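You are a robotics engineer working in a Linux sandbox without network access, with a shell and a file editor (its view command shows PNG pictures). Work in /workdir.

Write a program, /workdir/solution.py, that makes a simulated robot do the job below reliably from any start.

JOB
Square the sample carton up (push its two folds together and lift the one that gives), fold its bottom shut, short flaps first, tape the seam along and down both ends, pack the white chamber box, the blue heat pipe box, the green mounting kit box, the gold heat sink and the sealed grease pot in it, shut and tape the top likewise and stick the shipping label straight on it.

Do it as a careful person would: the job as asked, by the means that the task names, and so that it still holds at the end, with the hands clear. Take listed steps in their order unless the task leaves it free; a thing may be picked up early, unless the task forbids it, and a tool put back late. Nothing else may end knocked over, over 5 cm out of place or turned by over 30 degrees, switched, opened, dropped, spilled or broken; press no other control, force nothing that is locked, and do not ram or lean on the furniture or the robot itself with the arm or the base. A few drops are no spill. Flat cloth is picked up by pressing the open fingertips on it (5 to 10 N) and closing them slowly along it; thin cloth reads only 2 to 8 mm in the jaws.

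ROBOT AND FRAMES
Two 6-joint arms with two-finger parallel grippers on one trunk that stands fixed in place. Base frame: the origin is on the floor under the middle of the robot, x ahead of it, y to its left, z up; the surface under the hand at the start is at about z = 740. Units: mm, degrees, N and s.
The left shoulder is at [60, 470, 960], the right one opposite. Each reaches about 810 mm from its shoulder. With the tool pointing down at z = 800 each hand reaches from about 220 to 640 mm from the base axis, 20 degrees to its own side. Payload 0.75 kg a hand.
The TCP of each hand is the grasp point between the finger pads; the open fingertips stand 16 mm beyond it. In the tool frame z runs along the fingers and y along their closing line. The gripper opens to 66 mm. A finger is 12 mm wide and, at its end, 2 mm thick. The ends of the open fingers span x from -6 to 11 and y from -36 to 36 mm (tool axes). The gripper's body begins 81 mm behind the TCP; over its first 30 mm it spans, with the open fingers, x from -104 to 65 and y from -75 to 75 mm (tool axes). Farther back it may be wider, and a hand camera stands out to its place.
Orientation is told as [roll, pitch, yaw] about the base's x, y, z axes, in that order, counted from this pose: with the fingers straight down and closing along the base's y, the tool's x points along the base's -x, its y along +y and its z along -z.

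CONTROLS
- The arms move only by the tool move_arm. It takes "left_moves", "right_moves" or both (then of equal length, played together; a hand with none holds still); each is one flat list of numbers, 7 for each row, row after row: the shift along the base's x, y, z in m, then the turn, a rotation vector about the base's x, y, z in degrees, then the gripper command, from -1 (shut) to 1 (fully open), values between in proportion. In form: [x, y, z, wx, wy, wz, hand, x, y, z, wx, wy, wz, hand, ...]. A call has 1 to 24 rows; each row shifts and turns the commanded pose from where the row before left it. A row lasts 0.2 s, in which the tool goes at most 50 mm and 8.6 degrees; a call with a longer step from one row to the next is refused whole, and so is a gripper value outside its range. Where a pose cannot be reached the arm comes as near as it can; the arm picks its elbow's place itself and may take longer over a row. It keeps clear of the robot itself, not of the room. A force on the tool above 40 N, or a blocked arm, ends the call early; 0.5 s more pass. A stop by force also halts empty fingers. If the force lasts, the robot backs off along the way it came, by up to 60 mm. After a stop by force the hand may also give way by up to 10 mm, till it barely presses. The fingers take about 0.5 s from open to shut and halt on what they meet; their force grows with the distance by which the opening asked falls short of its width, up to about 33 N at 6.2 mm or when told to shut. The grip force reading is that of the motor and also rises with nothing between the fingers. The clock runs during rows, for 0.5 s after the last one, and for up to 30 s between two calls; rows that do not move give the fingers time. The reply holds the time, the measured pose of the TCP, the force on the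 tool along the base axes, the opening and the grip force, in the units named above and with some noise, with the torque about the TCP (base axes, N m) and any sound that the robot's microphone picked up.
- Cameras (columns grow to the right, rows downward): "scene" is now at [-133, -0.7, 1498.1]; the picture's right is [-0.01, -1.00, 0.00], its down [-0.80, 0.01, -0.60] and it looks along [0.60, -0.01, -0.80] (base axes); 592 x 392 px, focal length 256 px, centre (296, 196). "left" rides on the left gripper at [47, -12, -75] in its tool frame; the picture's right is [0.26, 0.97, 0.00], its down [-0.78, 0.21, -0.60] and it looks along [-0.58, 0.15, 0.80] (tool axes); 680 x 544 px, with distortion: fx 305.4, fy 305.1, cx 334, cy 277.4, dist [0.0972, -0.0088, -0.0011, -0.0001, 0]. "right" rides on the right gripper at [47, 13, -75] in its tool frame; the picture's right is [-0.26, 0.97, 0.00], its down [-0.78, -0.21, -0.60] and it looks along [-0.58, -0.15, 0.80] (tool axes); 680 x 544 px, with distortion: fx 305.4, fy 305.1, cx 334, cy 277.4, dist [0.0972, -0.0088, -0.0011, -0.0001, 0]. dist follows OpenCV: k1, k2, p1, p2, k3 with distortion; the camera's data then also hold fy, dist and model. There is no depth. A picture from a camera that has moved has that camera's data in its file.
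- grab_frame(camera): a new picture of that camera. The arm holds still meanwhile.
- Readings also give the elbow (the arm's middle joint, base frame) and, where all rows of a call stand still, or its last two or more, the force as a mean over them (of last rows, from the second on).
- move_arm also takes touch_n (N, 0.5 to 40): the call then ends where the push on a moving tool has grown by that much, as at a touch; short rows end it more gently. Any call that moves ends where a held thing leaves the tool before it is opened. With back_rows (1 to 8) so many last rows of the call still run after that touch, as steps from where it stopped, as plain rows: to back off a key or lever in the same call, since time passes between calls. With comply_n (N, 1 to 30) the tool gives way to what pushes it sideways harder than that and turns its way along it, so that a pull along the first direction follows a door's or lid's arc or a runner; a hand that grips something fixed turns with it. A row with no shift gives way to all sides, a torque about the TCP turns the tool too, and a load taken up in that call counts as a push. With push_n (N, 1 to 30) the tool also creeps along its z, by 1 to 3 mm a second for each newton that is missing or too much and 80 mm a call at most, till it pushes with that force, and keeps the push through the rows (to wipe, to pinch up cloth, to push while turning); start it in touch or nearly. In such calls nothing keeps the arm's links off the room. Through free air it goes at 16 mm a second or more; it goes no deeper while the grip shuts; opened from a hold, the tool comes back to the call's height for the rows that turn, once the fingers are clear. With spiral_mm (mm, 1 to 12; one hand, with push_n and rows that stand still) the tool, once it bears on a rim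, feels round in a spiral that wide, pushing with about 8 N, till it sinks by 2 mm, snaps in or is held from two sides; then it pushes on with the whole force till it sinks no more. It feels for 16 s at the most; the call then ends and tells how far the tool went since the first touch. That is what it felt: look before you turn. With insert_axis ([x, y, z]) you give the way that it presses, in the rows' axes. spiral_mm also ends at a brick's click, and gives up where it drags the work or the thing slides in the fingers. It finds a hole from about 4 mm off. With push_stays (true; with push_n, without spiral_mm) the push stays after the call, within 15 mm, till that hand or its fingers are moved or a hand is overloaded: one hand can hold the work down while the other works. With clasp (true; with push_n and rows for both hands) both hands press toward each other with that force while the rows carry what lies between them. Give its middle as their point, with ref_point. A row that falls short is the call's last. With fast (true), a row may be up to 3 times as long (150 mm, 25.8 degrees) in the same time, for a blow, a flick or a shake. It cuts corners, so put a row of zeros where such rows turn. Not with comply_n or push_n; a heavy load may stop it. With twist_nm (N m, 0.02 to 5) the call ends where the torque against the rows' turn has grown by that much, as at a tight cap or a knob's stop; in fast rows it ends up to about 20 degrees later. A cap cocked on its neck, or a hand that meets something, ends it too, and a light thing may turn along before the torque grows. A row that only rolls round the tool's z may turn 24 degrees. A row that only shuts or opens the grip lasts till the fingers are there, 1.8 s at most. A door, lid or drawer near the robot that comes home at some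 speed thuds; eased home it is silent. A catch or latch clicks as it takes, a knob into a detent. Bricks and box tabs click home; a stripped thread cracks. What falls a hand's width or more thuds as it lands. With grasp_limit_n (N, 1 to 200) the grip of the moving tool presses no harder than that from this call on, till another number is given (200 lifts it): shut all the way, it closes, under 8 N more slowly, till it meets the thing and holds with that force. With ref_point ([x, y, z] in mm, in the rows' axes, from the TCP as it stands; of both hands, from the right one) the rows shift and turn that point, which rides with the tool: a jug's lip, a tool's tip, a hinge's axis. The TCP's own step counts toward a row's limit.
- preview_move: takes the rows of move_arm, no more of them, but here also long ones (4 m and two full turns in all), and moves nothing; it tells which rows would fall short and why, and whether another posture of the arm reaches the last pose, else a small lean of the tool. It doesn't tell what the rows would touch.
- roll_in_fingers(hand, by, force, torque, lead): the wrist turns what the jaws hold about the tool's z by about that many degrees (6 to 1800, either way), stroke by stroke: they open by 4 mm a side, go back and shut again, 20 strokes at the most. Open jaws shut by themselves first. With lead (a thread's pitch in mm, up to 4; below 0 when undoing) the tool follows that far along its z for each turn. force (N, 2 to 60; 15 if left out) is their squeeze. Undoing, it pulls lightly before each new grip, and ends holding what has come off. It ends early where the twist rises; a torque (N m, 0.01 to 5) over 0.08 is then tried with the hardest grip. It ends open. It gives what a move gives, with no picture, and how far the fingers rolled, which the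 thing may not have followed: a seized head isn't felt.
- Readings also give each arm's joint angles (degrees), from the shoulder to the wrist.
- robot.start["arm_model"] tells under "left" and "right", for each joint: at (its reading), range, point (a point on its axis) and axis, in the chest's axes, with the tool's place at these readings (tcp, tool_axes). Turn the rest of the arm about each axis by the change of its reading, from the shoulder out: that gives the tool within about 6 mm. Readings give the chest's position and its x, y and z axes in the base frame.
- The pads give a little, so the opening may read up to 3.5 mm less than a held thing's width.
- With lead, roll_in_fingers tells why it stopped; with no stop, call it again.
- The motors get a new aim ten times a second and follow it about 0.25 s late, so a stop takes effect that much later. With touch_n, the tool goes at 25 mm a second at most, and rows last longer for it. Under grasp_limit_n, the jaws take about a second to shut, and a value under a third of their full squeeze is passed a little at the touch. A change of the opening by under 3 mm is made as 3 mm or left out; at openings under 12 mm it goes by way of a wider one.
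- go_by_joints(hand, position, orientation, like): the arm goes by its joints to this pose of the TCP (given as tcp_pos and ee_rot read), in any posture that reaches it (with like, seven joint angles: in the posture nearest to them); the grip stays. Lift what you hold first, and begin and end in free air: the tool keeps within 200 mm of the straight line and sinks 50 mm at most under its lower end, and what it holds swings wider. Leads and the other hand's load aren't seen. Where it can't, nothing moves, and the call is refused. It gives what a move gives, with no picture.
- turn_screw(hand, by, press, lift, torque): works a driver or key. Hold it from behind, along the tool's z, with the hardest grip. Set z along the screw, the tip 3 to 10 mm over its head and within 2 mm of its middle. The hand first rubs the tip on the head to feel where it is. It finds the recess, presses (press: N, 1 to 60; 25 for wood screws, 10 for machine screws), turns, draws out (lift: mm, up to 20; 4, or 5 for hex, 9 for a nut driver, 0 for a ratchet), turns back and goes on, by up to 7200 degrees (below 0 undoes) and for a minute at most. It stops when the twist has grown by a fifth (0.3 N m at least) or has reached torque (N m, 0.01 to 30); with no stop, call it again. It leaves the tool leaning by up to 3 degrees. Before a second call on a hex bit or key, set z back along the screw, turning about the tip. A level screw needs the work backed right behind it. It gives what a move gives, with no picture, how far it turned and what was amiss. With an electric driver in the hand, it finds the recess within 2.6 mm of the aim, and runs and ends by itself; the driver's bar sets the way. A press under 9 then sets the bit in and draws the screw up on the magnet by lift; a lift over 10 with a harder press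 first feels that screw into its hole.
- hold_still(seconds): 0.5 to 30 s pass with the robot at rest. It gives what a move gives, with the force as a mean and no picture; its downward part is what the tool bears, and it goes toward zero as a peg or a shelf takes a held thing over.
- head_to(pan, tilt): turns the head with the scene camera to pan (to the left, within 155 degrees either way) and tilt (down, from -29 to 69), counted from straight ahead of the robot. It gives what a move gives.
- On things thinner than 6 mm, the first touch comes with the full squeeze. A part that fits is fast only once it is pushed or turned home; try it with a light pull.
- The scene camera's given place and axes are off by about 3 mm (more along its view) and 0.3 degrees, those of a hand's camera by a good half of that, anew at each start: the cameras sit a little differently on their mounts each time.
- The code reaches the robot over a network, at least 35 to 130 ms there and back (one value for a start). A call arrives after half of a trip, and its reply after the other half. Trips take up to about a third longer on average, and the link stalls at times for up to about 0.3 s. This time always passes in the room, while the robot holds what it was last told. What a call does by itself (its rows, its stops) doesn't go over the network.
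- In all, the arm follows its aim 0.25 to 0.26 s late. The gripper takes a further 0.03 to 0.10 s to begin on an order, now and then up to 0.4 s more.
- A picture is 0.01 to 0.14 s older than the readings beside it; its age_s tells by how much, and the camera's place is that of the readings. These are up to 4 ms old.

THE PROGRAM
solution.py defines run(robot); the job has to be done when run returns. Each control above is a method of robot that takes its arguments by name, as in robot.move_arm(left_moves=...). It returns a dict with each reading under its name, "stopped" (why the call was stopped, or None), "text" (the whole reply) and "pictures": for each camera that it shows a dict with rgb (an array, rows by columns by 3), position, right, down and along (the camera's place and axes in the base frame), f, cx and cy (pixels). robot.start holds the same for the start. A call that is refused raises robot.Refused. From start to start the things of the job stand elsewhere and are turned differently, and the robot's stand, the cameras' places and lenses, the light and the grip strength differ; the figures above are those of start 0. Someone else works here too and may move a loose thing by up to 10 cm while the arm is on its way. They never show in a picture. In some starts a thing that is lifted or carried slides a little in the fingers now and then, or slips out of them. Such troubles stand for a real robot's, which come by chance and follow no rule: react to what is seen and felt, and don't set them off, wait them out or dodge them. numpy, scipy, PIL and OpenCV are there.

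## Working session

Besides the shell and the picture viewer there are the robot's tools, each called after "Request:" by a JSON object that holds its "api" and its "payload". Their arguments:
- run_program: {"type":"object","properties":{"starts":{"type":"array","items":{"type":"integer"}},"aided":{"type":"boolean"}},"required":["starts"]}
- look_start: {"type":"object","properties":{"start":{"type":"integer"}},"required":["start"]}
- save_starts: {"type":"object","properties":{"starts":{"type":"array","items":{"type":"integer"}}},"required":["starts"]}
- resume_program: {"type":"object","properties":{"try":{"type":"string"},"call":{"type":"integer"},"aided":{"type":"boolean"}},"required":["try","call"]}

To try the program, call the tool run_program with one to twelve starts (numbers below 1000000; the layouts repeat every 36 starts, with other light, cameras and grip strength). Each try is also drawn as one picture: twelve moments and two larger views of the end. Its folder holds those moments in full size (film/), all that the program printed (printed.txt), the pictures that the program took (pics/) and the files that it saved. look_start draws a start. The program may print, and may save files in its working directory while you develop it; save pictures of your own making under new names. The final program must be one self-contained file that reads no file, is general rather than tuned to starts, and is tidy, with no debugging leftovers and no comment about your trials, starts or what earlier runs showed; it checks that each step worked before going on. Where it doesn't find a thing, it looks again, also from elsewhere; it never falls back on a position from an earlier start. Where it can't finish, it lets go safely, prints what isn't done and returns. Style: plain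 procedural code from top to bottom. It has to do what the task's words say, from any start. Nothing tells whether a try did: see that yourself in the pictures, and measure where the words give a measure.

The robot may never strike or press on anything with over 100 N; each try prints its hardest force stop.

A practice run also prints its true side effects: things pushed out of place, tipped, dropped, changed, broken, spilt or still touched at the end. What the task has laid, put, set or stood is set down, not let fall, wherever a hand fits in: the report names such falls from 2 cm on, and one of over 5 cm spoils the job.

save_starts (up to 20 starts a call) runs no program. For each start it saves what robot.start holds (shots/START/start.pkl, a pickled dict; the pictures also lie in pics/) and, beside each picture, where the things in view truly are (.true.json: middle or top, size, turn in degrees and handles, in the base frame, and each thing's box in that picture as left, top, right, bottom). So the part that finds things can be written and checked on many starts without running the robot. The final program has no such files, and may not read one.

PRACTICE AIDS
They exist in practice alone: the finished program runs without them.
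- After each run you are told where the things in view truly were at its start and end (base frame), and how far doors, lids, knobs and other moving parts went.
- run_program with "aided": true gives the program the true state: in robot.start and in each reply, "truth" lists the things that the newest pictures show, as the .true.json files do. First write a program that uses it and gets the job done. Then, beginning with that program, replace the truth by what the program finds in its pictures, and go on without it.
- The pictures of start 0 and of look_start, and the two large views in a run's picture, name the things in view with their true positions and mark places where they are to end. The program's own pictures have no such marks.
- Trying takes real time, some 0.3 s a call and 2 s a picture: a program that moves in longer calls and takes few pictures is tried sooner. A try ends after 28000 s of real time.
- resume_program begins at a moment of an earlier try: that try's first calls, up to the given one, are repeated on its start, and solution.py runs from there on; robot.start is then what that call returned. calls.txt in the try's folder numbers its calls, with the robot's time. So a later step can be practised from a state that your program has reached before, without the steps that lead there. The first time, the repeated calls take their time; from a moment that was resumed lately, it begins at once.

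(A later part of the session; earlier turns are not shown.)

```bash
cd /workdir; wc -l fin/*.py; cat fin/1_geometry.py fin/3_motion.py
```

```text
  104 fin/1_geometry.py
  229 fin/2_vision.py
  184 fin/3_motion.py
  105 fin/4_looking.py
  167 fin/5_carton.py
  136 fin/6_goods.py
  103 fin/7_tape.py
   53 fin/8_label.py
   39 fin/9_run.py
 1120 total
import re
import cv2
import numpy as np
from scipy.ndimage import map_coordinates
from scipy.optimize import least_squares
from scipy.spatial.transform import Rotation
HANDS = ('left', 'right')
SIDE = {'left': -1.0, 'right': 1.0}
DOWN = np.diag([-1.0, 1.0, -1.0])
UP = np.array([0.0, 0.0, 1.0])
LIMITS = np.array([[-175, 175], [-104, 70], [2, 178], [-175, 175], [-105, 126], [-175, 175]], float)
TABLE = 740.0
LONG, WIDE, CARD, FLAP = 240.0, 170.0, 3.9, 86.3
HALF = (50.7, 46.8, 50.7, 46.8)
TOP, END = HALF[0] + CARD / 2, (LONG + CARD) / 2
S = {}
class Trouble(Exception):
    """A step did not work."""
def need(condition, complaint):
    if not condition: raise Trouble(complaint)
def A(*values): return np.array(values, float)
def unit(v): return np.asarray(v, float) / np.linalg.norm(v)
def cos(degrees): return np.cos(np.radians(degrees))
def sin(degrees): return np.sin(np.radians(degrees))
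def wrap(angle, period=360): return (angle + period / 2) % period - period / 2
def Rx(a): return A((1, 0, 0), (0, cos(a), -sin(a)), (0, sin(a), cos(a)))
def Ry(a): return A((cos(a), 0, sin(a)), (0, 1, 0), (-sin(a), 0, cos(a)))
def Rz(a): return A((cos(a), -sin(a), 0), (sin(a), cos(a), 0), (0, 0, 1))
def turn_by(vector): return cv2.Rodrigues(np.radians(np.asarray(vector, float)))[0]
def turn_of(R): return np.degrees(Rotation.from_matrix(R).as_rotvec())
def yaw_of(R): return np.degrees(np.arctan2(R[1, 0], R[0, 0]))
def rot_of(rpy): return Rotation.from_euler('xyz', rpy, degrees=True).as_matrix() @ DOWN
def rpy_of(R): return Rotation.from_matrix(R @ DOWN).as_euler('xyz', degrees=True)
def frame(z, y=None, x=None):
    """The axes that have this z, and their y or x as near as can be to the given one."""
    z = unit(z)
    if y is None: y = np.cross(z, x)
    y = unit(y - z * (y @ z))
    return np.column_stack([np.cross(y, z), y, z])
def other(h): return HANDS[h == 'left']
def shoulder(h): return A(60, -470 * SIDE[h], 960)
def chain(h, q):
    """The tool's place and axes at joint angles q, and a point on each joint's axis with that axis."""
    R1 = Rz(q[0]); R2 = R1 @ Ry(q[1]); R3 = R2 @ Ry(q[2]); R4 = R3 @ Rz(q[3]); R5 = R4 @ Ry(q[4]); R6 = R5 @ Rz(q[5])
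    base = shoulder(h); elbow = base + R2 @ A(59.55, 0, 300); wrist = elbow + 300 * R3[:, 2]
    axes = A(R1[:, 2], R2[:, 1], R3[:, 1], R4[:, 2], R5[:, 1], R6[:, 2])
    return wrist + 199.7 * R6[:, 2], R6, A(base, base, elbow, elbow, wrist, wrist), axes
def fk(h, q): return chain(h, q)[:2]
def ik(h, pose, bend=1, margin=1.0):
    """Joint angles for a pose with the wrist bent the given way (1 or -1), or None."""
    p, R = pose[:2]; wrist = p - 199.7 * R[:, 2] - shoulder(h)
    upper, crook = np.hypot(59.55, 300), np.arctan2(59.55, 300)
    c = (wrist @ wrist - upper ** 2 - 300 ** 2) / (600 * upper)
    if abs(c) > 0.995: return None
    elbow = np.arccos(c)
    lift = np.arctan2(np.hypot(*wrist[:2]), wrist[2]) - np.arctan2(300 * np.sin(elbow), upper + 300 * c) - crook
    arm = np.degrees([np.arctan2(wrist[1], wrist[0]), lift, elbow + crook])
    M = (Rz(arm[0]) @ Ry(arm[1] + arm[2])).T @ R
    roll, spin = np.arctan2(bend * M[1, 2], bend * M[0, 2]), np.arctan2(bend * M[2, 1], -bend * M[2, 0])
    q = np.concatenate([arm, np.degrees([roll, bend * np.arccos(np.clip(M[2, 2], -1, 1)), spin])])
    return q if np.all(q > LIMITS[:, 0] + margin) and np.all(q < LIMITS[:, 1] - margin) else None
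def block(low, high): return (A(*low) + A(*high)) / 2, np.eye(3), (A(*high) - A(*low)) / 2
def placed(boxes, p, R): return [(p + R @ middle, R @ axes, half) for middle, axes, half in boxes]
def grown(boxes, by): return [(middle, axes, half + by) for middle, axes, half in boxes]
def corners(half, middle=(0, 0, 0)): return A(*middle) + np.array([(x, y, z) for x in (-1, 1) for y in (-1, 1) for z in (-1, 1)]) * half
def ring(x, y, z, radius): return np.array([(x + radius * cos(t), y + radius * sin(t), z) for t in range(0, 360, 15)])
def box_gap(points, boxes):
    """How far each point lies outside the nearest box. A box is (middle, axes, half sizes)."""
    middle, axes, half = (np.array(v) for v in zip(*boxes))
    d = np.abs((points.reshape(1, -1, 3) - middle[:, None]) @ axes) - half[:, None]
    return (np.linalg.norm(np.maximum(d, 0), axis=-1) + np.minimum(d.max(-1), 0)).min(0).reshape(points.shape[:-1])
def first_hit(boxes, origin, ways):
    """How many lengths each ray goes till it meets a box."""
    middle, axes, half = (np.array(v) for v in zip(*boxes))
    start = np.einsum('bij,bi->bj', axes, origin - middle)[:, None]; way = ways @ axes; way[np.abs(way) < 1e-9] = 1e-9
    one, two = (-half[:, None] - start) / way, (half[:, None] - start) / way
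    enter, leave = np.minimum(one, two).max(2), np.maximum(one, two).min(2)
    return np.where((enter <= leave) & (enter > 0), enter, np.inf).min(0)
def carton_boards(angle, lower=0, long=(0, 0), short=(0, 0)):
    """Walls and flaps as boxes, with x along the first long wall and z along the tube.

    angle is that between the walls; lower, long and short tell how far the flaps at -z and at +z are folded in.
    """
    u = A(cos(angle), sin(angle), 0); x = A(1, 0, 0); lift = A(0, CARD * max(0.0, u[0]) / 2, 0); boards = []
    walls = ((x, -u * WIDE / 2 - lift, LONG, long[0]), (u, x * LONG / 2 - lift, WIDE, short[0]), (-x, u * WIDE / 2 + lift, LONG, long[1]), (-u, -x * LONG / 2 + lift, WIDE, short[1]))
    for (along, middle, length, upper), half in zip(walls, HALF):
        inward = np.cross(UP, along)
        boards.append((middle, np.column_stack([along, inward, UP]), A(length / 2 + CARD / 2 * (angle > 30), CARD / 2, half)))
        for end, fold in ((-UP, lower), (UP, upper)):
            out = end * cos(fold) + inward * sin(fold)
            boards.append((middle + end * half + out * FLAP / 2, np.column_stack([along, np.cross(out, along), out]), A(length / 2 - CARD, CARD / 2, FLAP / 2)))
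    return boards
def lying(x, y, yaw, angle=2):
    """A carton is (middle, axes, angle between its walls). This one lies on a long wall, its bottom towards the robot."""
    return A(x, y, TABLE + CARD / 2 * (1 + max(0, cos(angle))) + WIDE / 2 * sin(angle)), Rz(yaw) @ Rx(90), angle
def standing(x, y, yaw, angle=90, up=0):
    """The carton on the edges of its top flaps."""
    return A(x, y, TABLE + FLAP + HALF[0] + up), Rz(yaw), angle
def upright(x, y, yaw, angle=90):
    """The carton on its taped bottom."""
    return A(x, y, TABLE + TOP), Rz(yaw), angle
def shape(carton, long=(0, 0), short=(0, 0)):
    on_bottom = carton[1][2, 2] > 0.9 and carton[0][2] < TABLE + FLAP
    return placed(carton_boards(carton[2], 90 * on_bottom, long, short), *carton[:2])
PARKED = {h: A(SIDE[h] * 20, -25, 115, 0, 75, SIDE[h] * 20) for h in HANDS}
HAND_BALLS = A(*[(x, y, -96, 19) for x in (-11, 11) for y in (-62, -31, 0, 31, 62)], (-86, 0, -113, 27), (-60, 0, -112, 22), (-35, 0, -112, 20), (47, -10, -90, 21), (47, 10, -90, 21), (0, 0, -130, 37), (0, 0, -165, 37), (0, 0, -200, 37))
FINGER_BALLS = A((2.5, 2, 10, 6.5), (2.5, 4, -2, 8), (2.5, 6, -16, 10), (2.5, 8, -34, 13), (2.5, 12, -57, 18))
ROOM = {'table': [block((-400, -900, 600), (1400, 900, TABLE))], 'robot': [block((-420, -640, 700), (177, 640, 833)), block((-300, -60, 800), (-110, 60, 1600))]}
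def mirrored(h): return A(SIDE[h], 1, 1, SIDE[h], 1, SIDE[h])
def read_joints(h): return np.delete(A(*S['reply'][h + '_joint angles']), 2) * mirrored(h)
def joints(h): return read_joints(h) + S['offset'][h]
def width(h): return float(S['reply'][h + '_width'])
def goal(h): return fk(h, S['goal'][h])
def lag(h):
    """How far the hand is from where it was sent."""
    read = A(*S['reply'][h + '_tcp_pos'])
    return read + fk(h, joints(h))[0] - fk(h, read_joints(h))[0] - goal(h)[0]
def carry(h, middle=A(0, 0, 0), kg=0, balls=np.zeros((0, 4))):
    """Notes what a hand holds, in the tool's frame; with only h, that it is empty."""
    S['load'][h], S['held'][h] = (middle, kg), balls
def aim_for(h, q, way):
    """The pose to command so that the soft joints come to rest at q after turning the given way."""
    p, R, at, axes = chain(h, q); base, elbow, wrist = at[::2]; torque = np.zeros(6); load, kg = S['load'][h]
    masses = ((2, (base + elbow) / 2, 0.8), (3, elbow + 0.35 * (wrist - elbow), 0.32), (4, elbow + 0.85 * (wrist - elbow), 0.42), (6, p - R @ A(-10, 0, 125), 0.85), (6, p + R @ load, kg))
    for n, middle, mass in masses: torque[:n] += (np.cross((middle - at[:n]) / 1000, -9.81 * mass * UP) * axes[:n]).sum(1)
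    sag = A(0, 0.177, 0.05, 0.17, 0.5, 0) * torque; friction = A(0.22, 0.68 + 0.074 * abs(torque[1]), 0.52, 0.3, 0.3, 0.22)
    p, R = fk(h, q - S['offset'][h] - sag + way * friction)
    return p + S['trim'][h], R
def take_stock(h):
    """After a stop the command lies about where the arm is."""
    S['goal'][h], S['way'][h], S['trim'][h] = joints(h), np.zeros(6), np.zeros(3)
    S['aim'][h] = aim_for(h, S['goal'][h], 0); S['unsure'].add(h)
def jump(h, q):
    """Goes by the joints, also into the wrist's other posture, and so knows the command exactly."""
    S['trim'][h] = np.zeros(3); way = np.sign(q - S['goal'][h]); p, R = aim_for(h, q, way)
    like = np.insert((q - S['offset'][h]) * mirrored(h), 2, 0)
    S['reply'] = S['robot'].go_by_joints(hand=h, position=p.tolist(), orientation=rpy_of(R).tolist(), like=like.tolist())
    S['goal'][h], S['way'][h], S['aim'][h] = q, way, (p, R); S['unsure'].discard(h)
    if S['reply']['stopped']: take_stock(h); raise Trouble(S['reply']['stopped'])
def send(paths, pace):
    """Plays paths of (joint angles, jaw opening), at most pace mm a row. Tells at which entry it was stopped, or None."""
    rows = {h: [] for h in paths}; entry = []
    for i in range(max(len(path) for path in paths.values())):
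        steps = {}
        for h, path in paths.items():
            q, jaw = path[min(i, len(path) - 1)]; change = q - S['goal'][h]
            S['way'][h] = np.where(np.abs(change) > 0.03, np.sign(change), S['way'][h]); S['goal'][h] = q
            if jaw is not None: S['jaw'][h] = jaw
            old, new = S['aim'][h], aim_for(h, q, S['way'][h]); S['aim'][h] = new
            steps[h] = new[0] - old[0], turn_of(new[1] @ old[1].T)
        parts = int(max(max(np.linalg.norm(shift) / pace, np.linalg.norm(turn) / min(8.55, pace / 2.5)) for shift, turn in steps.values())) + 1
        for h, (shift, turn) in steps.items(): rows[h] += [[*shift / parts / 1000, *turn / parts, np.clip(S['jaw'][h] / 33 - 1, -1, 1)]] * parts
        entry += [i] * parts
    for first in range(0, len(entry), 24):
        S['reply'] = S['robot'].move_arm(**{h + '_moves': [float(v) for row in rows[h][first:first + 24] for v in row] for h in rows})
        S['snaps'] += S['reply']['text'].count('snap')
        if S['reply']['stopped'] or 'out of reach' in S['reply']['text']:
            for h in HANDS if 'other arm' in S['reply']['text'] else paths: take_stock(h)
            row = re.search(r'row (\d+)', S['reply']['stopped'] or '')
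            return entry[min(first + (int(row[1]) - 1 if row else 23), len(entry) - 1)]
    return None
def play(paths, pace=49.5):
    """Plays the paths; after a stop, which the joints' friction alone can cause, it goes on once more, slowly."""
    stop = send(paths, pace)
    if stop is not None and 'left the tool' not in S['reply']['text']:
        stop = send({h: path[min(stop, len(path) - 1):] for h, path in paths.items()}, min(pace, 9))
    need(stop is None, S['reply']['stopped'] or 'a pose was out of reach')
def solve(h, pose):
    q = ik(h, pose, np.sign(S['goal'][h][4]))
    need(q is not None, f'the {h} hand cannot reach {np.round(pose[0])}')
    return q
def track(pace=49.5, **ways):
    """Leads the hands through their poses. A pose is (place, axes, jaw opening or None)."""
    paths = {h: [(solve(h, pose), pose[2]) for pose in poses] for h, poses in ways.items()}
    for h, path in paths.items():
        need(np.abs(np.diff([S['goal'][h]] + [q for q, _ in path], axis=0)).max() < 50, f'the {h} wrist would have to turn over')
    play(paths, pace)
def line(a, b, n): return [(a[0] + (b[0] - a[0]) * t, turn_by(turn_of(b[1] @ a[1].T) * t) @ a[1], b[2]) for t in np.arange(1, n + 1) / n]
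def rows_for(a, b, step): return int(max(np.linalg.norm(b[0] - a[0]) / step, np.linalg.norm(turn_of(b[1] @ a[1].T)) / min(8, step / 3))) + 1
def dense(poses, step=30): return poses[:1] + [pose for a, b in zip(poses, poses[1:]) for pose in line(a, b, rows_for(a, b, step))]
def go(step=40, wait=0, **goals):
    """Leads the hands straight to their poses."""
    n = max(rows_for(goal(h), pose, step) for h, pose in goals.items())
    track(**{h: line(goal(h), pose, n) + [pose] * wait for h, pose in goals.items()})
def jaws(wait=4, **openings): play({h: [(S['goal'][h], opening)] * wait for h, opening in openings.items()})
def rest(seconds): S['reply'] = S['robot'].hold_still(seconds=seconds)
def settle(*hands):
    """In free air: trims the command by most of what the hand has missed its goal by."""
    for h in hands: S['trim'][h] = np.clip(S['trim'][h] - 0.8 * lag(h), -8, 8)
def shifted(pose, by, jaw=None): return pose[0] + by, pose[1], pose[2] if jaw is None and len(pose) > 2 else jaw
def backed(pose, by, jaw=None): return shifted(pose, -by * pose[1][:, 2], jaw)
def at_tip(tip, R, jaw, x=2.5, y=0):
    """The pose that puts the point (x, y) of the fingertips' end at tip."""
    return tip - R @ A(x, y, 16), R, jaw
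def leaning(out, tilt):
    """The axes of a hand that points down and leans towards out, its wide side uppermost."""
    return frame(-out * sin(tilt) - UP * cos(tilt), x=out - 0.1 * UP)
def pressing(h, tip, bearing=False):
    """The pose that puts the shut fingers' end on tip; bearing, it lies as much deeper as the arm gives under a light press."""
    inward = (shoulder(h) - tip) * A(1, 1, 0); far = np.linalg.norm(inward); depth = bearing * (1.5 + (far / 220) ** 2)
    return at_tip(tip - depth * UP, leaning(unit(inward), np.interp(far, (250, 450, 600, 760), (-10, 5, 22, 50))), 0, 8)
def touch(**poses):
    """Lowers the hands from just above their poses till they meet something. Tells for each how far above its pose that is."""
    height = dict.fromkeys(poses, 8); free = list(poses)
    go(step=7, wait=1, **{h: shifted(poses[h], height[h] * UP) for h in free}); loose = {h: min(lag(h)[2], 2) for h in poses}
    for _ in range(8):
        for h in free: height[h] -= 3
        go(wait=1, **{h: shifted(poses[h], height[h] * UP) for h in free}); free = [h for h in free if lag(h)[2] < loose[h] + 2]
        if not free: return {h: height[h] + lag(h)[2] for h in poses}
    raise Trouble('the fingers met nothing')
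def turns(axis, degrees):
    M = np.zeros((len(degrees), 3, 3)); i, j = (axis + 1) % 3, (axis + 2) % 3
    M[:, axis, axis] = 1; M[:, i, i] = M[:, j, j] = cos(degrees); M[:, j, i] = sin(degrees); M[:, i, j] = -sin(degrees)
    return M
def balls(h, Q, jaw=None, fingers=True):
    """Balls that cover the arm and what it holds, for each row of joint angles: their middles and radii."""
    Q = np.atleast_2d(Q); finger = FINGER_BALLS + A(0, (S['jaw'][h] if jaw is None else jaw) / 2, 0, 0)
    R2 = turns(2, Q[:, 0]) @ turns(1, Q[:, 1]); R3 = R2 @ turns(1, Q[:, 2]); R6 = R3 @ turns(2, Q[:, 3]) @ turns(1, Q[:, 4]) @ turns(2, Q[:, 5])
    elbow = shoulder(h) + R2 @ A(59.55, 0, 300); wrist = elbow + 300 * R3[:, :, 2]
    own = np.vstack([HAND_BALLS] + [finger, finger * A(1, -1, 1, 1), S['held'][h]] * fingers)
    hand = wrist[:, None] + (own[:, :3] + 199.7 * UP) @ R6.transpose(0, 2, 1)
    arm = [elbow + (wrist - elbow) * t for t in np.linspace(0, 0.86, 7)] + [shoulder(h) + (elbow - shoulder(h)) * t for t in (0.4, 0.6, 0.8)]
    return np.concatenate([hand, np.stack(arm, 1)], 1), np.append(own[:, 3], [34] * 10)
def arms_gap(one, two): return (np.linalg.norm(one[0][:, :, None] - two[0][:, None], axis=-1) - one[1][:, None] - two[1]).min((1, 2))
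def obstacles(*but): return [box for name, boxes in {**ROOM, **S['things']}.items() if name not in but for box in boxes]
def clearance(h, Q, boxes, jaw=None, fingers=True):
    middles, radii = balls(h, Q, jaw, fingers)
    return (box_gap(middles, boxes) - radii).min(1)
def route(h, end, beside, jaw):
    """Corners of a short way by the joints that keeps clear of all things and of the other arm at the angles beside."""
    start = S['goal'][h]; boxes = obstacles(); rival = balls(other(h), beside); dice = np.random.default_rng(1); weight = A(1, 1.2, 0.8, 0.4, 0.5, 0.3)
    def gaps(Q): return np.minimum(clearance(h, Q, boxes, jaw), arms_gap(balls(h, Q, jaw), rival) - 10)
    tight = np.minimum(gaps([start, end]) - 2, 25)
    def free(a, b):
        Q = np.linspace(a, b, int(np.abs(b - a) @ weight / 2.5) + 3)
        wanted = np.minimum(*(np.minimum(25, gap + 0.8 * np.abs(Q - q) @ weight) for gap, q in zip(tight, (start, end))))
        return np.all(gaps(Q) >= wanted)
    if free(start, end): return [start, end]
    trees = [[[start]], [[end]]]
    for n in range(900):
        mine, theirs = trees[n % 2], trees[1 - n % 2]; root = mine[dice.integers(len(mine)) if n > 60 else 0]
        stray = A(SIDE[h] * -8, -22, 0, 0, 0, 0) + dice.normal(size=6) * A(16, 14, 20, 18, 18, 18)
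        via = root[-1] + (theirs[0][0] - root[-1]) * dice.uniform(0, 0.7) * (n % 6 < 4) + min(1, 0.25 + n / 80) * stray * (1 if n % 6 < 4 else 0.3)
        via = np.clip(via, (-120, -70, 30, -170, -100, -170), (120, 65, 150, 170, 118, 170)); via[4] = np.sign(root[-1][4]) * max(22, abs(via[4]))
        if not free(root[-1], via): continue
        mine.append(root + [via])
        for mate in sorted(theirs, key=lambda way: np.abs(way[-1] - via) @ weight + 30 * len(way))[:3]:
            if free(via, mate[-1]): return (mine[-1] + mate[::-1])[::-1 if n % 2 else 1]
    raise Trouble(f'the {h} hand finds no free way')
def route_path(h, end, jaw, beside):
    """The route as a path whose entries are about one row apart."""
    stops = route(h, end, beside, max(S['jaw'][h], jaw or 0)); path = []; S['trim'][h] = np.zeros(3)
    for a, b in zip(stops, stops[1:]):
        poses = [fk(h, q) for q in np.linspace(a, b, 7)]
        rows = max(max(np.linalg.norm(u[0] - v[0]) / 45, np.linalg.norm(turn_of(u[1] @ v[1].T)) / 7.8) for u, v in zip(poses, poses[1:]))
        path += [(q, jaw) for q in np.linspace(a, b, int(max(6 * rows, np.abs(b - a).max() / 12)) + 2)[1:]]
    return path + path[-1:]
def travel(pace=49.5, **goals):
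    """Brings the hands through free air to their goals, given as (joint angles, jaw opening)."""
    if len(goals) == 2 and all(q[4] * S['goal'][h][4] > 0 for h, (q, _) in goals.items()):
        paths = {h: route_path(h, *goals[h], PARKED[other(h)]) for h in HANDS}; rows = range(max(len(path) for path in paths.values()))
        gap = arms_gap(*(balls(h, [path[min(i, len(path) - 1)][0] for i in rows]) for h, path in paths.items()))
        if gap.min() >= min(30, gap[0] - 2, gap[-1] - 2): return play(paths, pace)
    for h in sorted(goals, key=lambda h: -arms_gap(balls(h, goals[h][0]), balls(other(h), S['goal'][other(h)]))[0]):
        path = route_path(h, *goals[h], S['goal'][other(h)]); bend = A(*[q[4] for q, _ in path]) * np.sign(S['goal'][h][4])
        if bend[-1] < 0:
            first, last = np.argmax(bend < 10), np.argmax(bend < max(-12, bend[-1] + 0.01))
            if first: play({h: path[:first]}, pace)
            jump(h, path[last][0]); path = path[last:]
        play({h: path}, pace)
def park(*hands):
    away = [h for h in hands if np.abs(S['goal'][h] - PARKED[h]).max() > 4]
    if away: travel(**{h: (PARKED[h], None if len(S['held'][h]) else 66) for h in away})
    for h in sorted(S['unsure'].intersection(hands)): jump(h, PARKED[h])
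def plan(h, poses):
    """Joint angles for all poses, in one posture of the wrist, and how many degrees of room they leave."""
    best = (None, -9)
    for bend in (1, -1):
        Q = [ik(h, pose, bend) for pose in poses]
        if any(q is None for q in Q) or np.abs(np.diff(Q, axis=0)).max(initial=0) > 90: continue
        Q = np.array(Q); room = min((Q - LIMITS[:, 0]).min(), (LIMITS[:, 1] - Q).min(), np.abs(Q[:, 4]).min() - 8, Q[:, 2].min() - 25)
        if best[1] < min(room, 3): best = Q, room
    return best
def reach(**ways):
    """Brings each hand to the first of its poses, in a posture of the wrist that suits all of them."""
    plans = {h: plan(h, poses)[0] for h, poses in ways.items()}
    for h, Q in plans.items(): need(Q is not None, f'the {h} hand cannot follow its way from {np.round(ways[h][0][0])}')
    travel(**{h: (Q[0], ways[h][0][2]) for h, Q in plans.items()}); settle(*ways)
```

```bash
cd /workdir; cat fin/5_carton.py
```

```text
def between(keys, step=30):
    """States of the carton, in small steps through the given ones."""
    states = keys[:1]
    for a, b in zip(keys, keys[1:]):
        turn = turn_of(b[1] @ a[1].T); n = int(max(np.linalg.norm(b[0] - a[0]) / step, (np.linalg.norm(turn) + abs(b[2] - a[2])) / 6.5)) + 1
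        states += [(a[0] + (b[0] - a[0]) * t, turn_by(turn * t) @ a[1], a[2] + (b[2] - a[2]) * t) for t in np.arange(1, n + 1) / n]
    return states
def carton_near(place, by, turn):
    p, R, _ = S['carton']
    return np.linalg.norm(p[:2] - place[:2]) < by and abs(wrap(yaw_of(R) - place[2])) < turn
def rim_of(carton):
    """Points round the flat carton's edge."""
    spots = [(x, 0, z) for x in range(-205, 206, 41) for z in (-137, 137)] + [(x, 0, z) for x in (-205, 205) for z in (-90, -45, 0, 45, 90)]
    return carton[0] + A(*spots) @ carton[1].T
def drag_way():
    """States of the flat carton on the way to where it is opened that keeps it clearest of the gun and the feeder."""
    start = A(*S['carton'][0][:2], yaw_of(S['carton'][1])); end = S['flat at']; fixed = S['things']['gun'] + S['things']['label'] + S['things']['leaflet']
    ways = [between([lying(*start), lying(*start + (end - start) * A(shift, shift, turn)), lying(*end)], 20) for shift, turn in ((0.5, 0.5), (0.9, 0.3), (0.3, 0.9))]
    return max(ways, key=lambda way: min(25, box_gap(np.array([rim_of(state) for state in way[1:]]), fixed).min()))
def place_flat():
    """Drags the flat carton under two fingertips to where both hands can open it."""
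    see_carton(lying)
    if carton_near(S['flat at'], 14, 4): return
    way = drag_way()
    def hand(h, state, z, bearing=False): return pressing(h, (state[0] + state[1] @ A(135 * SIDE[h], 0, 0)) * A(1, 1, 0) + (TABLE + 12 + z) * UP, bearing)
    reach(**{h: [hand(h, way[0], 55)] + [hand(h, state, 0, True) for state in way] for h in HANDS})
    go(step=20, wait=1, **{h: hand(h, way[0], 20) for h in HANDS}); settle(*HANDS); top = touch(**{h: hand(h, way[0], 0) for h in HANDS})
    track(20, **{h: [hand(h, state, top[h], True) for state in way + way[-1:]] + [hand(h, way[-1], z) for z in (5, 20, 60)] for h in HANDS})
    see_carton(lying, near=S['flat at'])
    need(carton_near(S['flat at'], 25, 7), 'the flat carton did not come along')
def square_up():
    """The left hand backs one fold while the right pushes the other, lifts it, and bends the walls past square."""
    see_carton(lying); p, R, start = S['carton']
    if start > 75: return
    e = R[:, 0]; a = np.cross(UP, e); c = p * A(1, 1, 0) + TABLE * UP - 20 * a + 85 * (1 - cos(start)) * e; gap = 40; floor = np.zeros(3)
    def backing(out, z, tilt=18): return at_tip(c - (205 + out) * e + z * UP, leaning(-e, tilt), 50, -3)
    def fork(tip, tilt=25):
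        axes = frame(-e * sin(tilt) - UP * cos(tilt), x=-a)
        return at_tip(tip + floor, axes, gap, y=np.sign(axes[:, 1] @ e) * gap / 2)
    def beside(out, z): return fork(c + (205 + out) * e + z * UP)
    def arc(t, up=0):
        tilt = np.interp(t, (20, 60, 100, 160), (25, 40, 40, 10)); wall = max(t, 90 - tilt); fold = c + (35 + WIDE * cos(t)) * e + (4 + WIDE * sin(t)) * UP
        seat = CARD * (e * sin(t) - UP * cos(t)) - (e * cos(wall) + UP * sin(wall)) * (gap * sin(tilt) - CARD * (1 + cos(t))) / sin(wall)
        squeeze = np.interp(t, (9, 25, 50, 70), (22, 13, 2, 0)) * unit(c - 205 * e - fold)
        return fork(fold + seat * np.interp(t, (10, 35), (0, 1)) + squeeze + (up - np.interp(t, (66, 84, 95, 120), (0, 3, 3, 0))) * UP, tilt)
    def backed_at(t): return backing(np.interp(t, (30, 50, 88), (-5, -3, 1)), np.interp(t, (30, 88), (4, 13)), np.interp(t, (24, 88), (18, 44)))
    if start < 8:
        reach(right=[beside(14, 70), arc(88), arc(138)], left=[backing(12, 70)]); go(step=20, wait=1, right=beside(14, 22), left=backing(12, 18)); settle(*HANDS)
        floor[2] = 2 + touch(right=beside(14, 2))['right']
        go(step=7, wait=1, right=beside(12, 9), left=backing(12, 2)); S['trim']['right'][2] -= lag('right')[2]
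        go(step=6, right=beside(-19, 9), left=backing(-5, 3)); track(right=[arc(t) for t in (3.5, 5, 7, 9, 12)]); track(right=[arc(t) for t in (15, 19, 24)])
    else:
        ways = {'right': [shifted(arc(start), v) for v in (45 * e + 45 * UP, 35 * e + 10 * UP, 0)], 'left': [shifted(backed_at(start), v) for v in (60 * UP - 25 * e, 8 * UP - 20 * e, 0)]}
        reach(**ways); track(15, **ways)
    angles = [t for t in (30, 36, 42, 48, 54, 60, 66, 72, 78, 84, 88) if t > start]
    track(right=[arc(t) for t in angles], left=[backed_at(t) for t in angles])
    track(left=[shifted(goal('left'), up * UP - out * e) for out, up in ((8, 3), (18, 14), (35, 40), (60, 80), (85, 120), (110, 160), (140, 190))])
    track(right=[arc(t) for t in [*np.linspace(88, 138, 10)[1:]] + [138] * 15])
    track(right=[arc(t, 2) for t in np.linspace(138, 104, 7)[1:]] + [arc(t, up) for t, up in ((98, 9), (93, 15), (88, 27), (85, 48), (85, 83))])
    middle = c - 85 * e + 20 * a; note_carton(lying(middle[0], middle[1], yaw_of(R), 90)); see_carton(lying)
    need(75 < S['carton'][2] < 108, 'the carton did not stay open')
def clasp(ways, lifted):
    """Both hands close on the carton (first three poses), carry it, and draw off (last three)."""
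    reach(**ways); go(wait=1, **{h: way[1] for h, way in ways.items()}); settle(*HANDS)
    go(step=7, wait=1, **{h: way[2] for h, way in ways.items()}); S['aloft'] = True
    track(**{h: way[3:-3] + way[-4:-3] for h, way in ways.items()}); S['aloft'] = False; note_carton(lifted)
    track(**{h: dense(way[-3:]) for h, way in ways.items()})
def stand_up():
    """Clasps the tube by its short walls and stands it bottom upward."""
    if S['carton'][1][2, 2] < 0.5:
        see_carton(lying); p, R, _ = S['carton']; end = standing(*S['fold at'])
        halfway = A(*(p + end[0])[:2] / 2, TABLE + 182), Rz((yaw_of(R) + S['fold at'][2]) / 2) @ Rx(45), 90
        way = between([(p, R, 90), (p + 40 * UP, R, 90), halfway] + [standing(*S['fold at'], up=up) for up in (20, 10, 4, -2)])
        def hand(h, carton, off, up=0):
            normal, w = A(SIDE[h], 0, 0), A(0, -0.9, 0.436); axes = carton[1] @ frame(w * sin(6) - normal * cos(6), x=w + 0.5 * normal)
            return at_tip(carton[0] + carton[1] @ (normal * (LONG / 2 + CARD + off) + A(0, 35, 0)) + up * UP, axes, 66, -3)
        clasp({h: [hand(h, way[0], 40, 70), hand(h, way[0], 22)] + [hand(h, state, -15) for state in way] + [hand(h, way[-1], *off) for off in ((6, 0), (25, 0), (45, 70))] for h in HANDS}, end)
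    see_carton(standing)
def hinge_of(carton, wall):
    """The middle of the hinge of a wall's upper flap, and its axes: along the hinge, inward, and out of the tube."""
    p, R, angle = carton; middle, axes, half = carton_boards(angle)[3 * wall]
    return p + R @ (middle + half[2] * UP), R @ axes
def on_flap(wall, fold, radius, off=0):
    """A point off the outer face of a wall's upper flap when that is folded in so far."""
    hinge, axes = hinge_of(S['carton'], wall); inward, out = axes[:, 1], axes[:, 2]
    return hinge + radius * (out * cos(fold) + inward * sin(fold)) + (CARD / 2 + off) * (out * sin(fold) - inward * cos(fold))
def long_wall(h): return 1 - int(SIDE[h])
def short_wall(h): return 2 - int(SIDE[h])
def fold_short():
    """Bends both short flaps far down, so that they spring back to level."""
    def hand(h, fold, off=0):
        tip = on_flap(short_wall(h), fold, np.interp(fold, (0, 90, 120, 160), (58, 47, 47, 55)), off)
        return at_tip(tip, leaning(SIDE[h] * S['carton'][1][:, 0], np.interp(fold, (0, 80, 125, 160), (52, 40, 36, 8))), 0, np.interp(fold, (35, 60), (-3, 8)))
    ways = {h: [shifted(hand(h, 0, 25), 50 * UP), hand(h, 0, 25), hand(h, 0, 8)] + [hand(h, fold) for fold in np.linspace(8, 153, 15)] for h in HANDS}
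    reach(**ways); track(**{h: dense(way) for h, way in ways.items()}); rest(4)
    missed = max(np.linalg.norm(lag(h)) for h in HANDS)
    track(**{h: [hand(h, fold) for fold in np.linspace(153, 75, 7)[1:]] + [backed(hand(h, 75), by) for by in (30, 70)] for h in HANDS})
    see_carton(standing, 0, 88)
    need(missed < 20, 'the short flaps did not go down')
def steer():
    """Takes the standing carton by its long flaps and turns it so that its seam suits the hand that tapes."""
    see_carton(standing, 0, 88); p, R, angle = S['carton']
    if carton_near(S['tape at'], 15, 5): return
    way = between([S['carton'], (p + 10 * UP, R, angle), standing(*S['tape at'], up=10), standing(*S['tape at'], up=-1)]); ways = {}
    def pinch(h, carton):
        hinge, axes = hinge_of(carton, long_wall(h))
        return hinge + axes @ A(25, 0, FLAP - 11), frame(-axes @ A(sin(42), 0, cos(42)), x=axes[:, 0]), None
    for h in HANDS:
        held = [pinch(h, state) for state in way]
        ways[h] = [shifted(backed(held[0], 15), 42 * UP, 56)] + held + [shifted(held[-1], 48 * UP, 56)]
    reach(**ways); go(step=15, wait=1, **{h: poses[1] for h, poses in ways.items()}); jaws(left=0, right=0)
    track(**{h: poses[2:-1] + poses[-2:-1] for h, poses in ways.items()}); note_carton(way[-1], (0, 0), (88, 88))
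    jaws(left=56, right=56); go(step=20, **{h: poses[-1] for h, poses in ways.items()})
    see_carton(standing, 0, 88)
    need(carton_near(S['tape at'], 25, 8), 'the carton did not turn with the hands')
def long_hand(h, fold, off=0, along=0):
    """The hand that pushes its long flap inward."""
    _, R, _ = S['carton']; tip = on_flap(long_wall(h), fold, np.interp(fold, (0, 90), (58, 50)), off) + along * R[:, 0]
    return at_tip(tip, leaning(-SIDE[h] * R[:, 1], np.interp(fold, (0, 90), (48, 42)) - 8 * SIDE[h]), 0, np.interp(fold, (35, 60), (-3, 8)))
def release_long(posture, along):
    """Holds the long flaps down till their creases have set, lets them rise, and checks that they stay over the short ones."""
    rest(4)
    track(**{h: [long_hand(h, fold, 0, along[h]) for fold in (80, 65, 50, 40)] + [backed(long_hand(h, 40, 0, along[h]), by) for by in (25, 50)] for h in HANDS})
    note_carton(S['carton'], (52, 52), (88, 88))
    need(see_carton(posture, 52, 88).min() > 35, 'the long flaps did not fold')
def fold_long():
    ways = {h: [shifted(long_hand(h, 0, 25), 50 * UP), long_hand(h, 0, 25), long_hand(h, 0, 8)] + [long_hand(h, fold) for fold in np.linspace(8, 97, 10)] for h in HANDS}
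    reach(**ways); track(**{h: dense(way) for h, way in ways.items()})
    release_long(standing, {'left': 0, 'right': 0})
def turn_over():
    """Clasps the long walls, turns the carton end over end and stands it on its taped bottom."""
    if S['carton'][0][2] > TABLE + FLAP:
        see_carton(standing, 90, 90); p, R, _ = S['carton']; end = upright(*S['pack at']); low = end[0][2]
        def hand(h, share, z, off=-10):
            normal, w = A(0, -SIDE[h], 0), Ry(210) @ UP; lean = np.interp(share, (0, 1), (-12, 20))
            C = Rz(yaw_of(R) + wrap(S['pack at'][2] - yaw_of(R)) * share) @ Ry(-180 * share); middle = A(*(p + (end[0] - p) * share)[:2], z)
            return at_tip(middle + C @ (normal * (WIDE / 2 + CARD / 2 + off) - 18 * UP), C @ frame(-normal * cos(lean) - w * sin(lean), x=-w), 66, np.interp(share, (0.2, 0.55), (-3, 8)))
        rising = [(0, p[2] + z) for z in (0, 25, 50)] + [(share, TABLE + 200) for share in np.linspace(0.02, 0.9, 21)]
        sinking = [(0.94, low + 125), (0.97, low + 95)] + [(1, low + z) for z in (65, 40, 20, 10, 4, -2)] + [(1, low, 6), (1, low + 5, 25), (1, low + 130, 45)]
        clasp({h: [shifted(hand(h, 0, p[2], 40), 90 * UP), hand(h, 0, p[2], 22)] + [hand(h, *state) for state in rising + sinking] for h in HANDS}, end)
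    see_carton(upright)
def fold_out():
    """Bends the long top flaps outward, which makes room for the hands."""
    def hand(h, fold, radius, off=0): return at_tip(on_flap(long_wall(h), fold, radius, -CARD - off), leaning(-SIDE[h] * S['carton'][1][:, 1], 30), 0, 8)
    bent = [(fold, np.interp(fold, (-85, 0), (52, 62)), np.interp(fold, (-35, 0), (0, 14))) for fold in np.linspace(0, -86, 10)]
    ways = {h: [shifted(hand(h, 0, 64, 30), 55 * UP), hand(h, 0, 64, 30)] + [hand(h, *state) for state in bent] for h in HANDS}
    reach(**ways); track(25, **{h: dense(way) for h, way in ways.items()}); rest(4)
    track(**{h: [hand(h, fold, 55) for fold in (-70, -55, -40)] + [shifted(hand(h, -30, 60), z * UP) for z in (15, 50)] for h in HANDS})
    note_carton(S['carton'], (-46, -46))
    need(see_carton(upright, -46).max() < -25, 'the long flaps did not stay out')
def shut_top():
    """Folds the short flaps, holds both with the left hand's open fingers, and folds the long ones over them."""
    see_carton(upright, -44); p, R, _ = S['carton']; e, a = R[:, 0], R[:, 1]; along = {'left': -25, 'right': 65}
    def short(h, fold, off=0):
        lean = UP - SIDE[h] * 0.42 * a + SIDE[h] * e * np.interp(fold, (0, 70), (0.3, 0.3 if h == 'right' else 0))
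        tip = on_flap(short_wall(h), fold, np.interp(fold, (0, 90), (60, 52 if h == 'right' else 62)), off + np.interp(fold, (0, 70), (3, 0)))
        return at_tip(tip - SIDE[h] * 38 * a, frame(-lean, x=-SIDE[h] * a), 0)
    def wedge(x, z, jaw=66): return at_tip(p + R @ A(x, 38, HALF[1] + z), short('left', 90)[1], jaw)
    ways = {h: [shifted(short(h, 0, 22), 55 * UP), short(h, 0, 22)] + [short(h, fold) for fold in np.linspace(0, 105 + 5 * SIDE[h], 12)] for h in HANDS}
    reach(**ways); track(25, **{h: dense(way) for h, way in ways.items()})
    track(12, left=[wedge(-42, -9, 30)] + [wedge(x, z) for x, z in ((-24, -9), (-10, -12), (0, -15), (0, -22), (0, -22))])
    track(25, right=[shifted(short('right', 90), R @ A(*by)) for by in ((0, 0, 0), (15, -15, 30), (20, -60, 85))])
    for h in ('right', 'left'):
        way = [backed(long_hand(h, -62, 10, along[h]), 70), long_hand(h, -62, 10, along[h])] + [long_hand(h, fold, 0, along[h]) for fold in np.linspace(-52, 94, 14)]
        track(30, **{h: dense([shifted(goal(h), 0, 0), shifted(way[0], 35 * UP), way[0]])}); settle(h); track(30, **{h: dense(way)})
        if h == 'right': track(20, left=[wedge(0, 10), wedge(0, 50, 0), shifted(wedge(0, 90, 0), 40 * a)])
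    release_long(upright, along)
```

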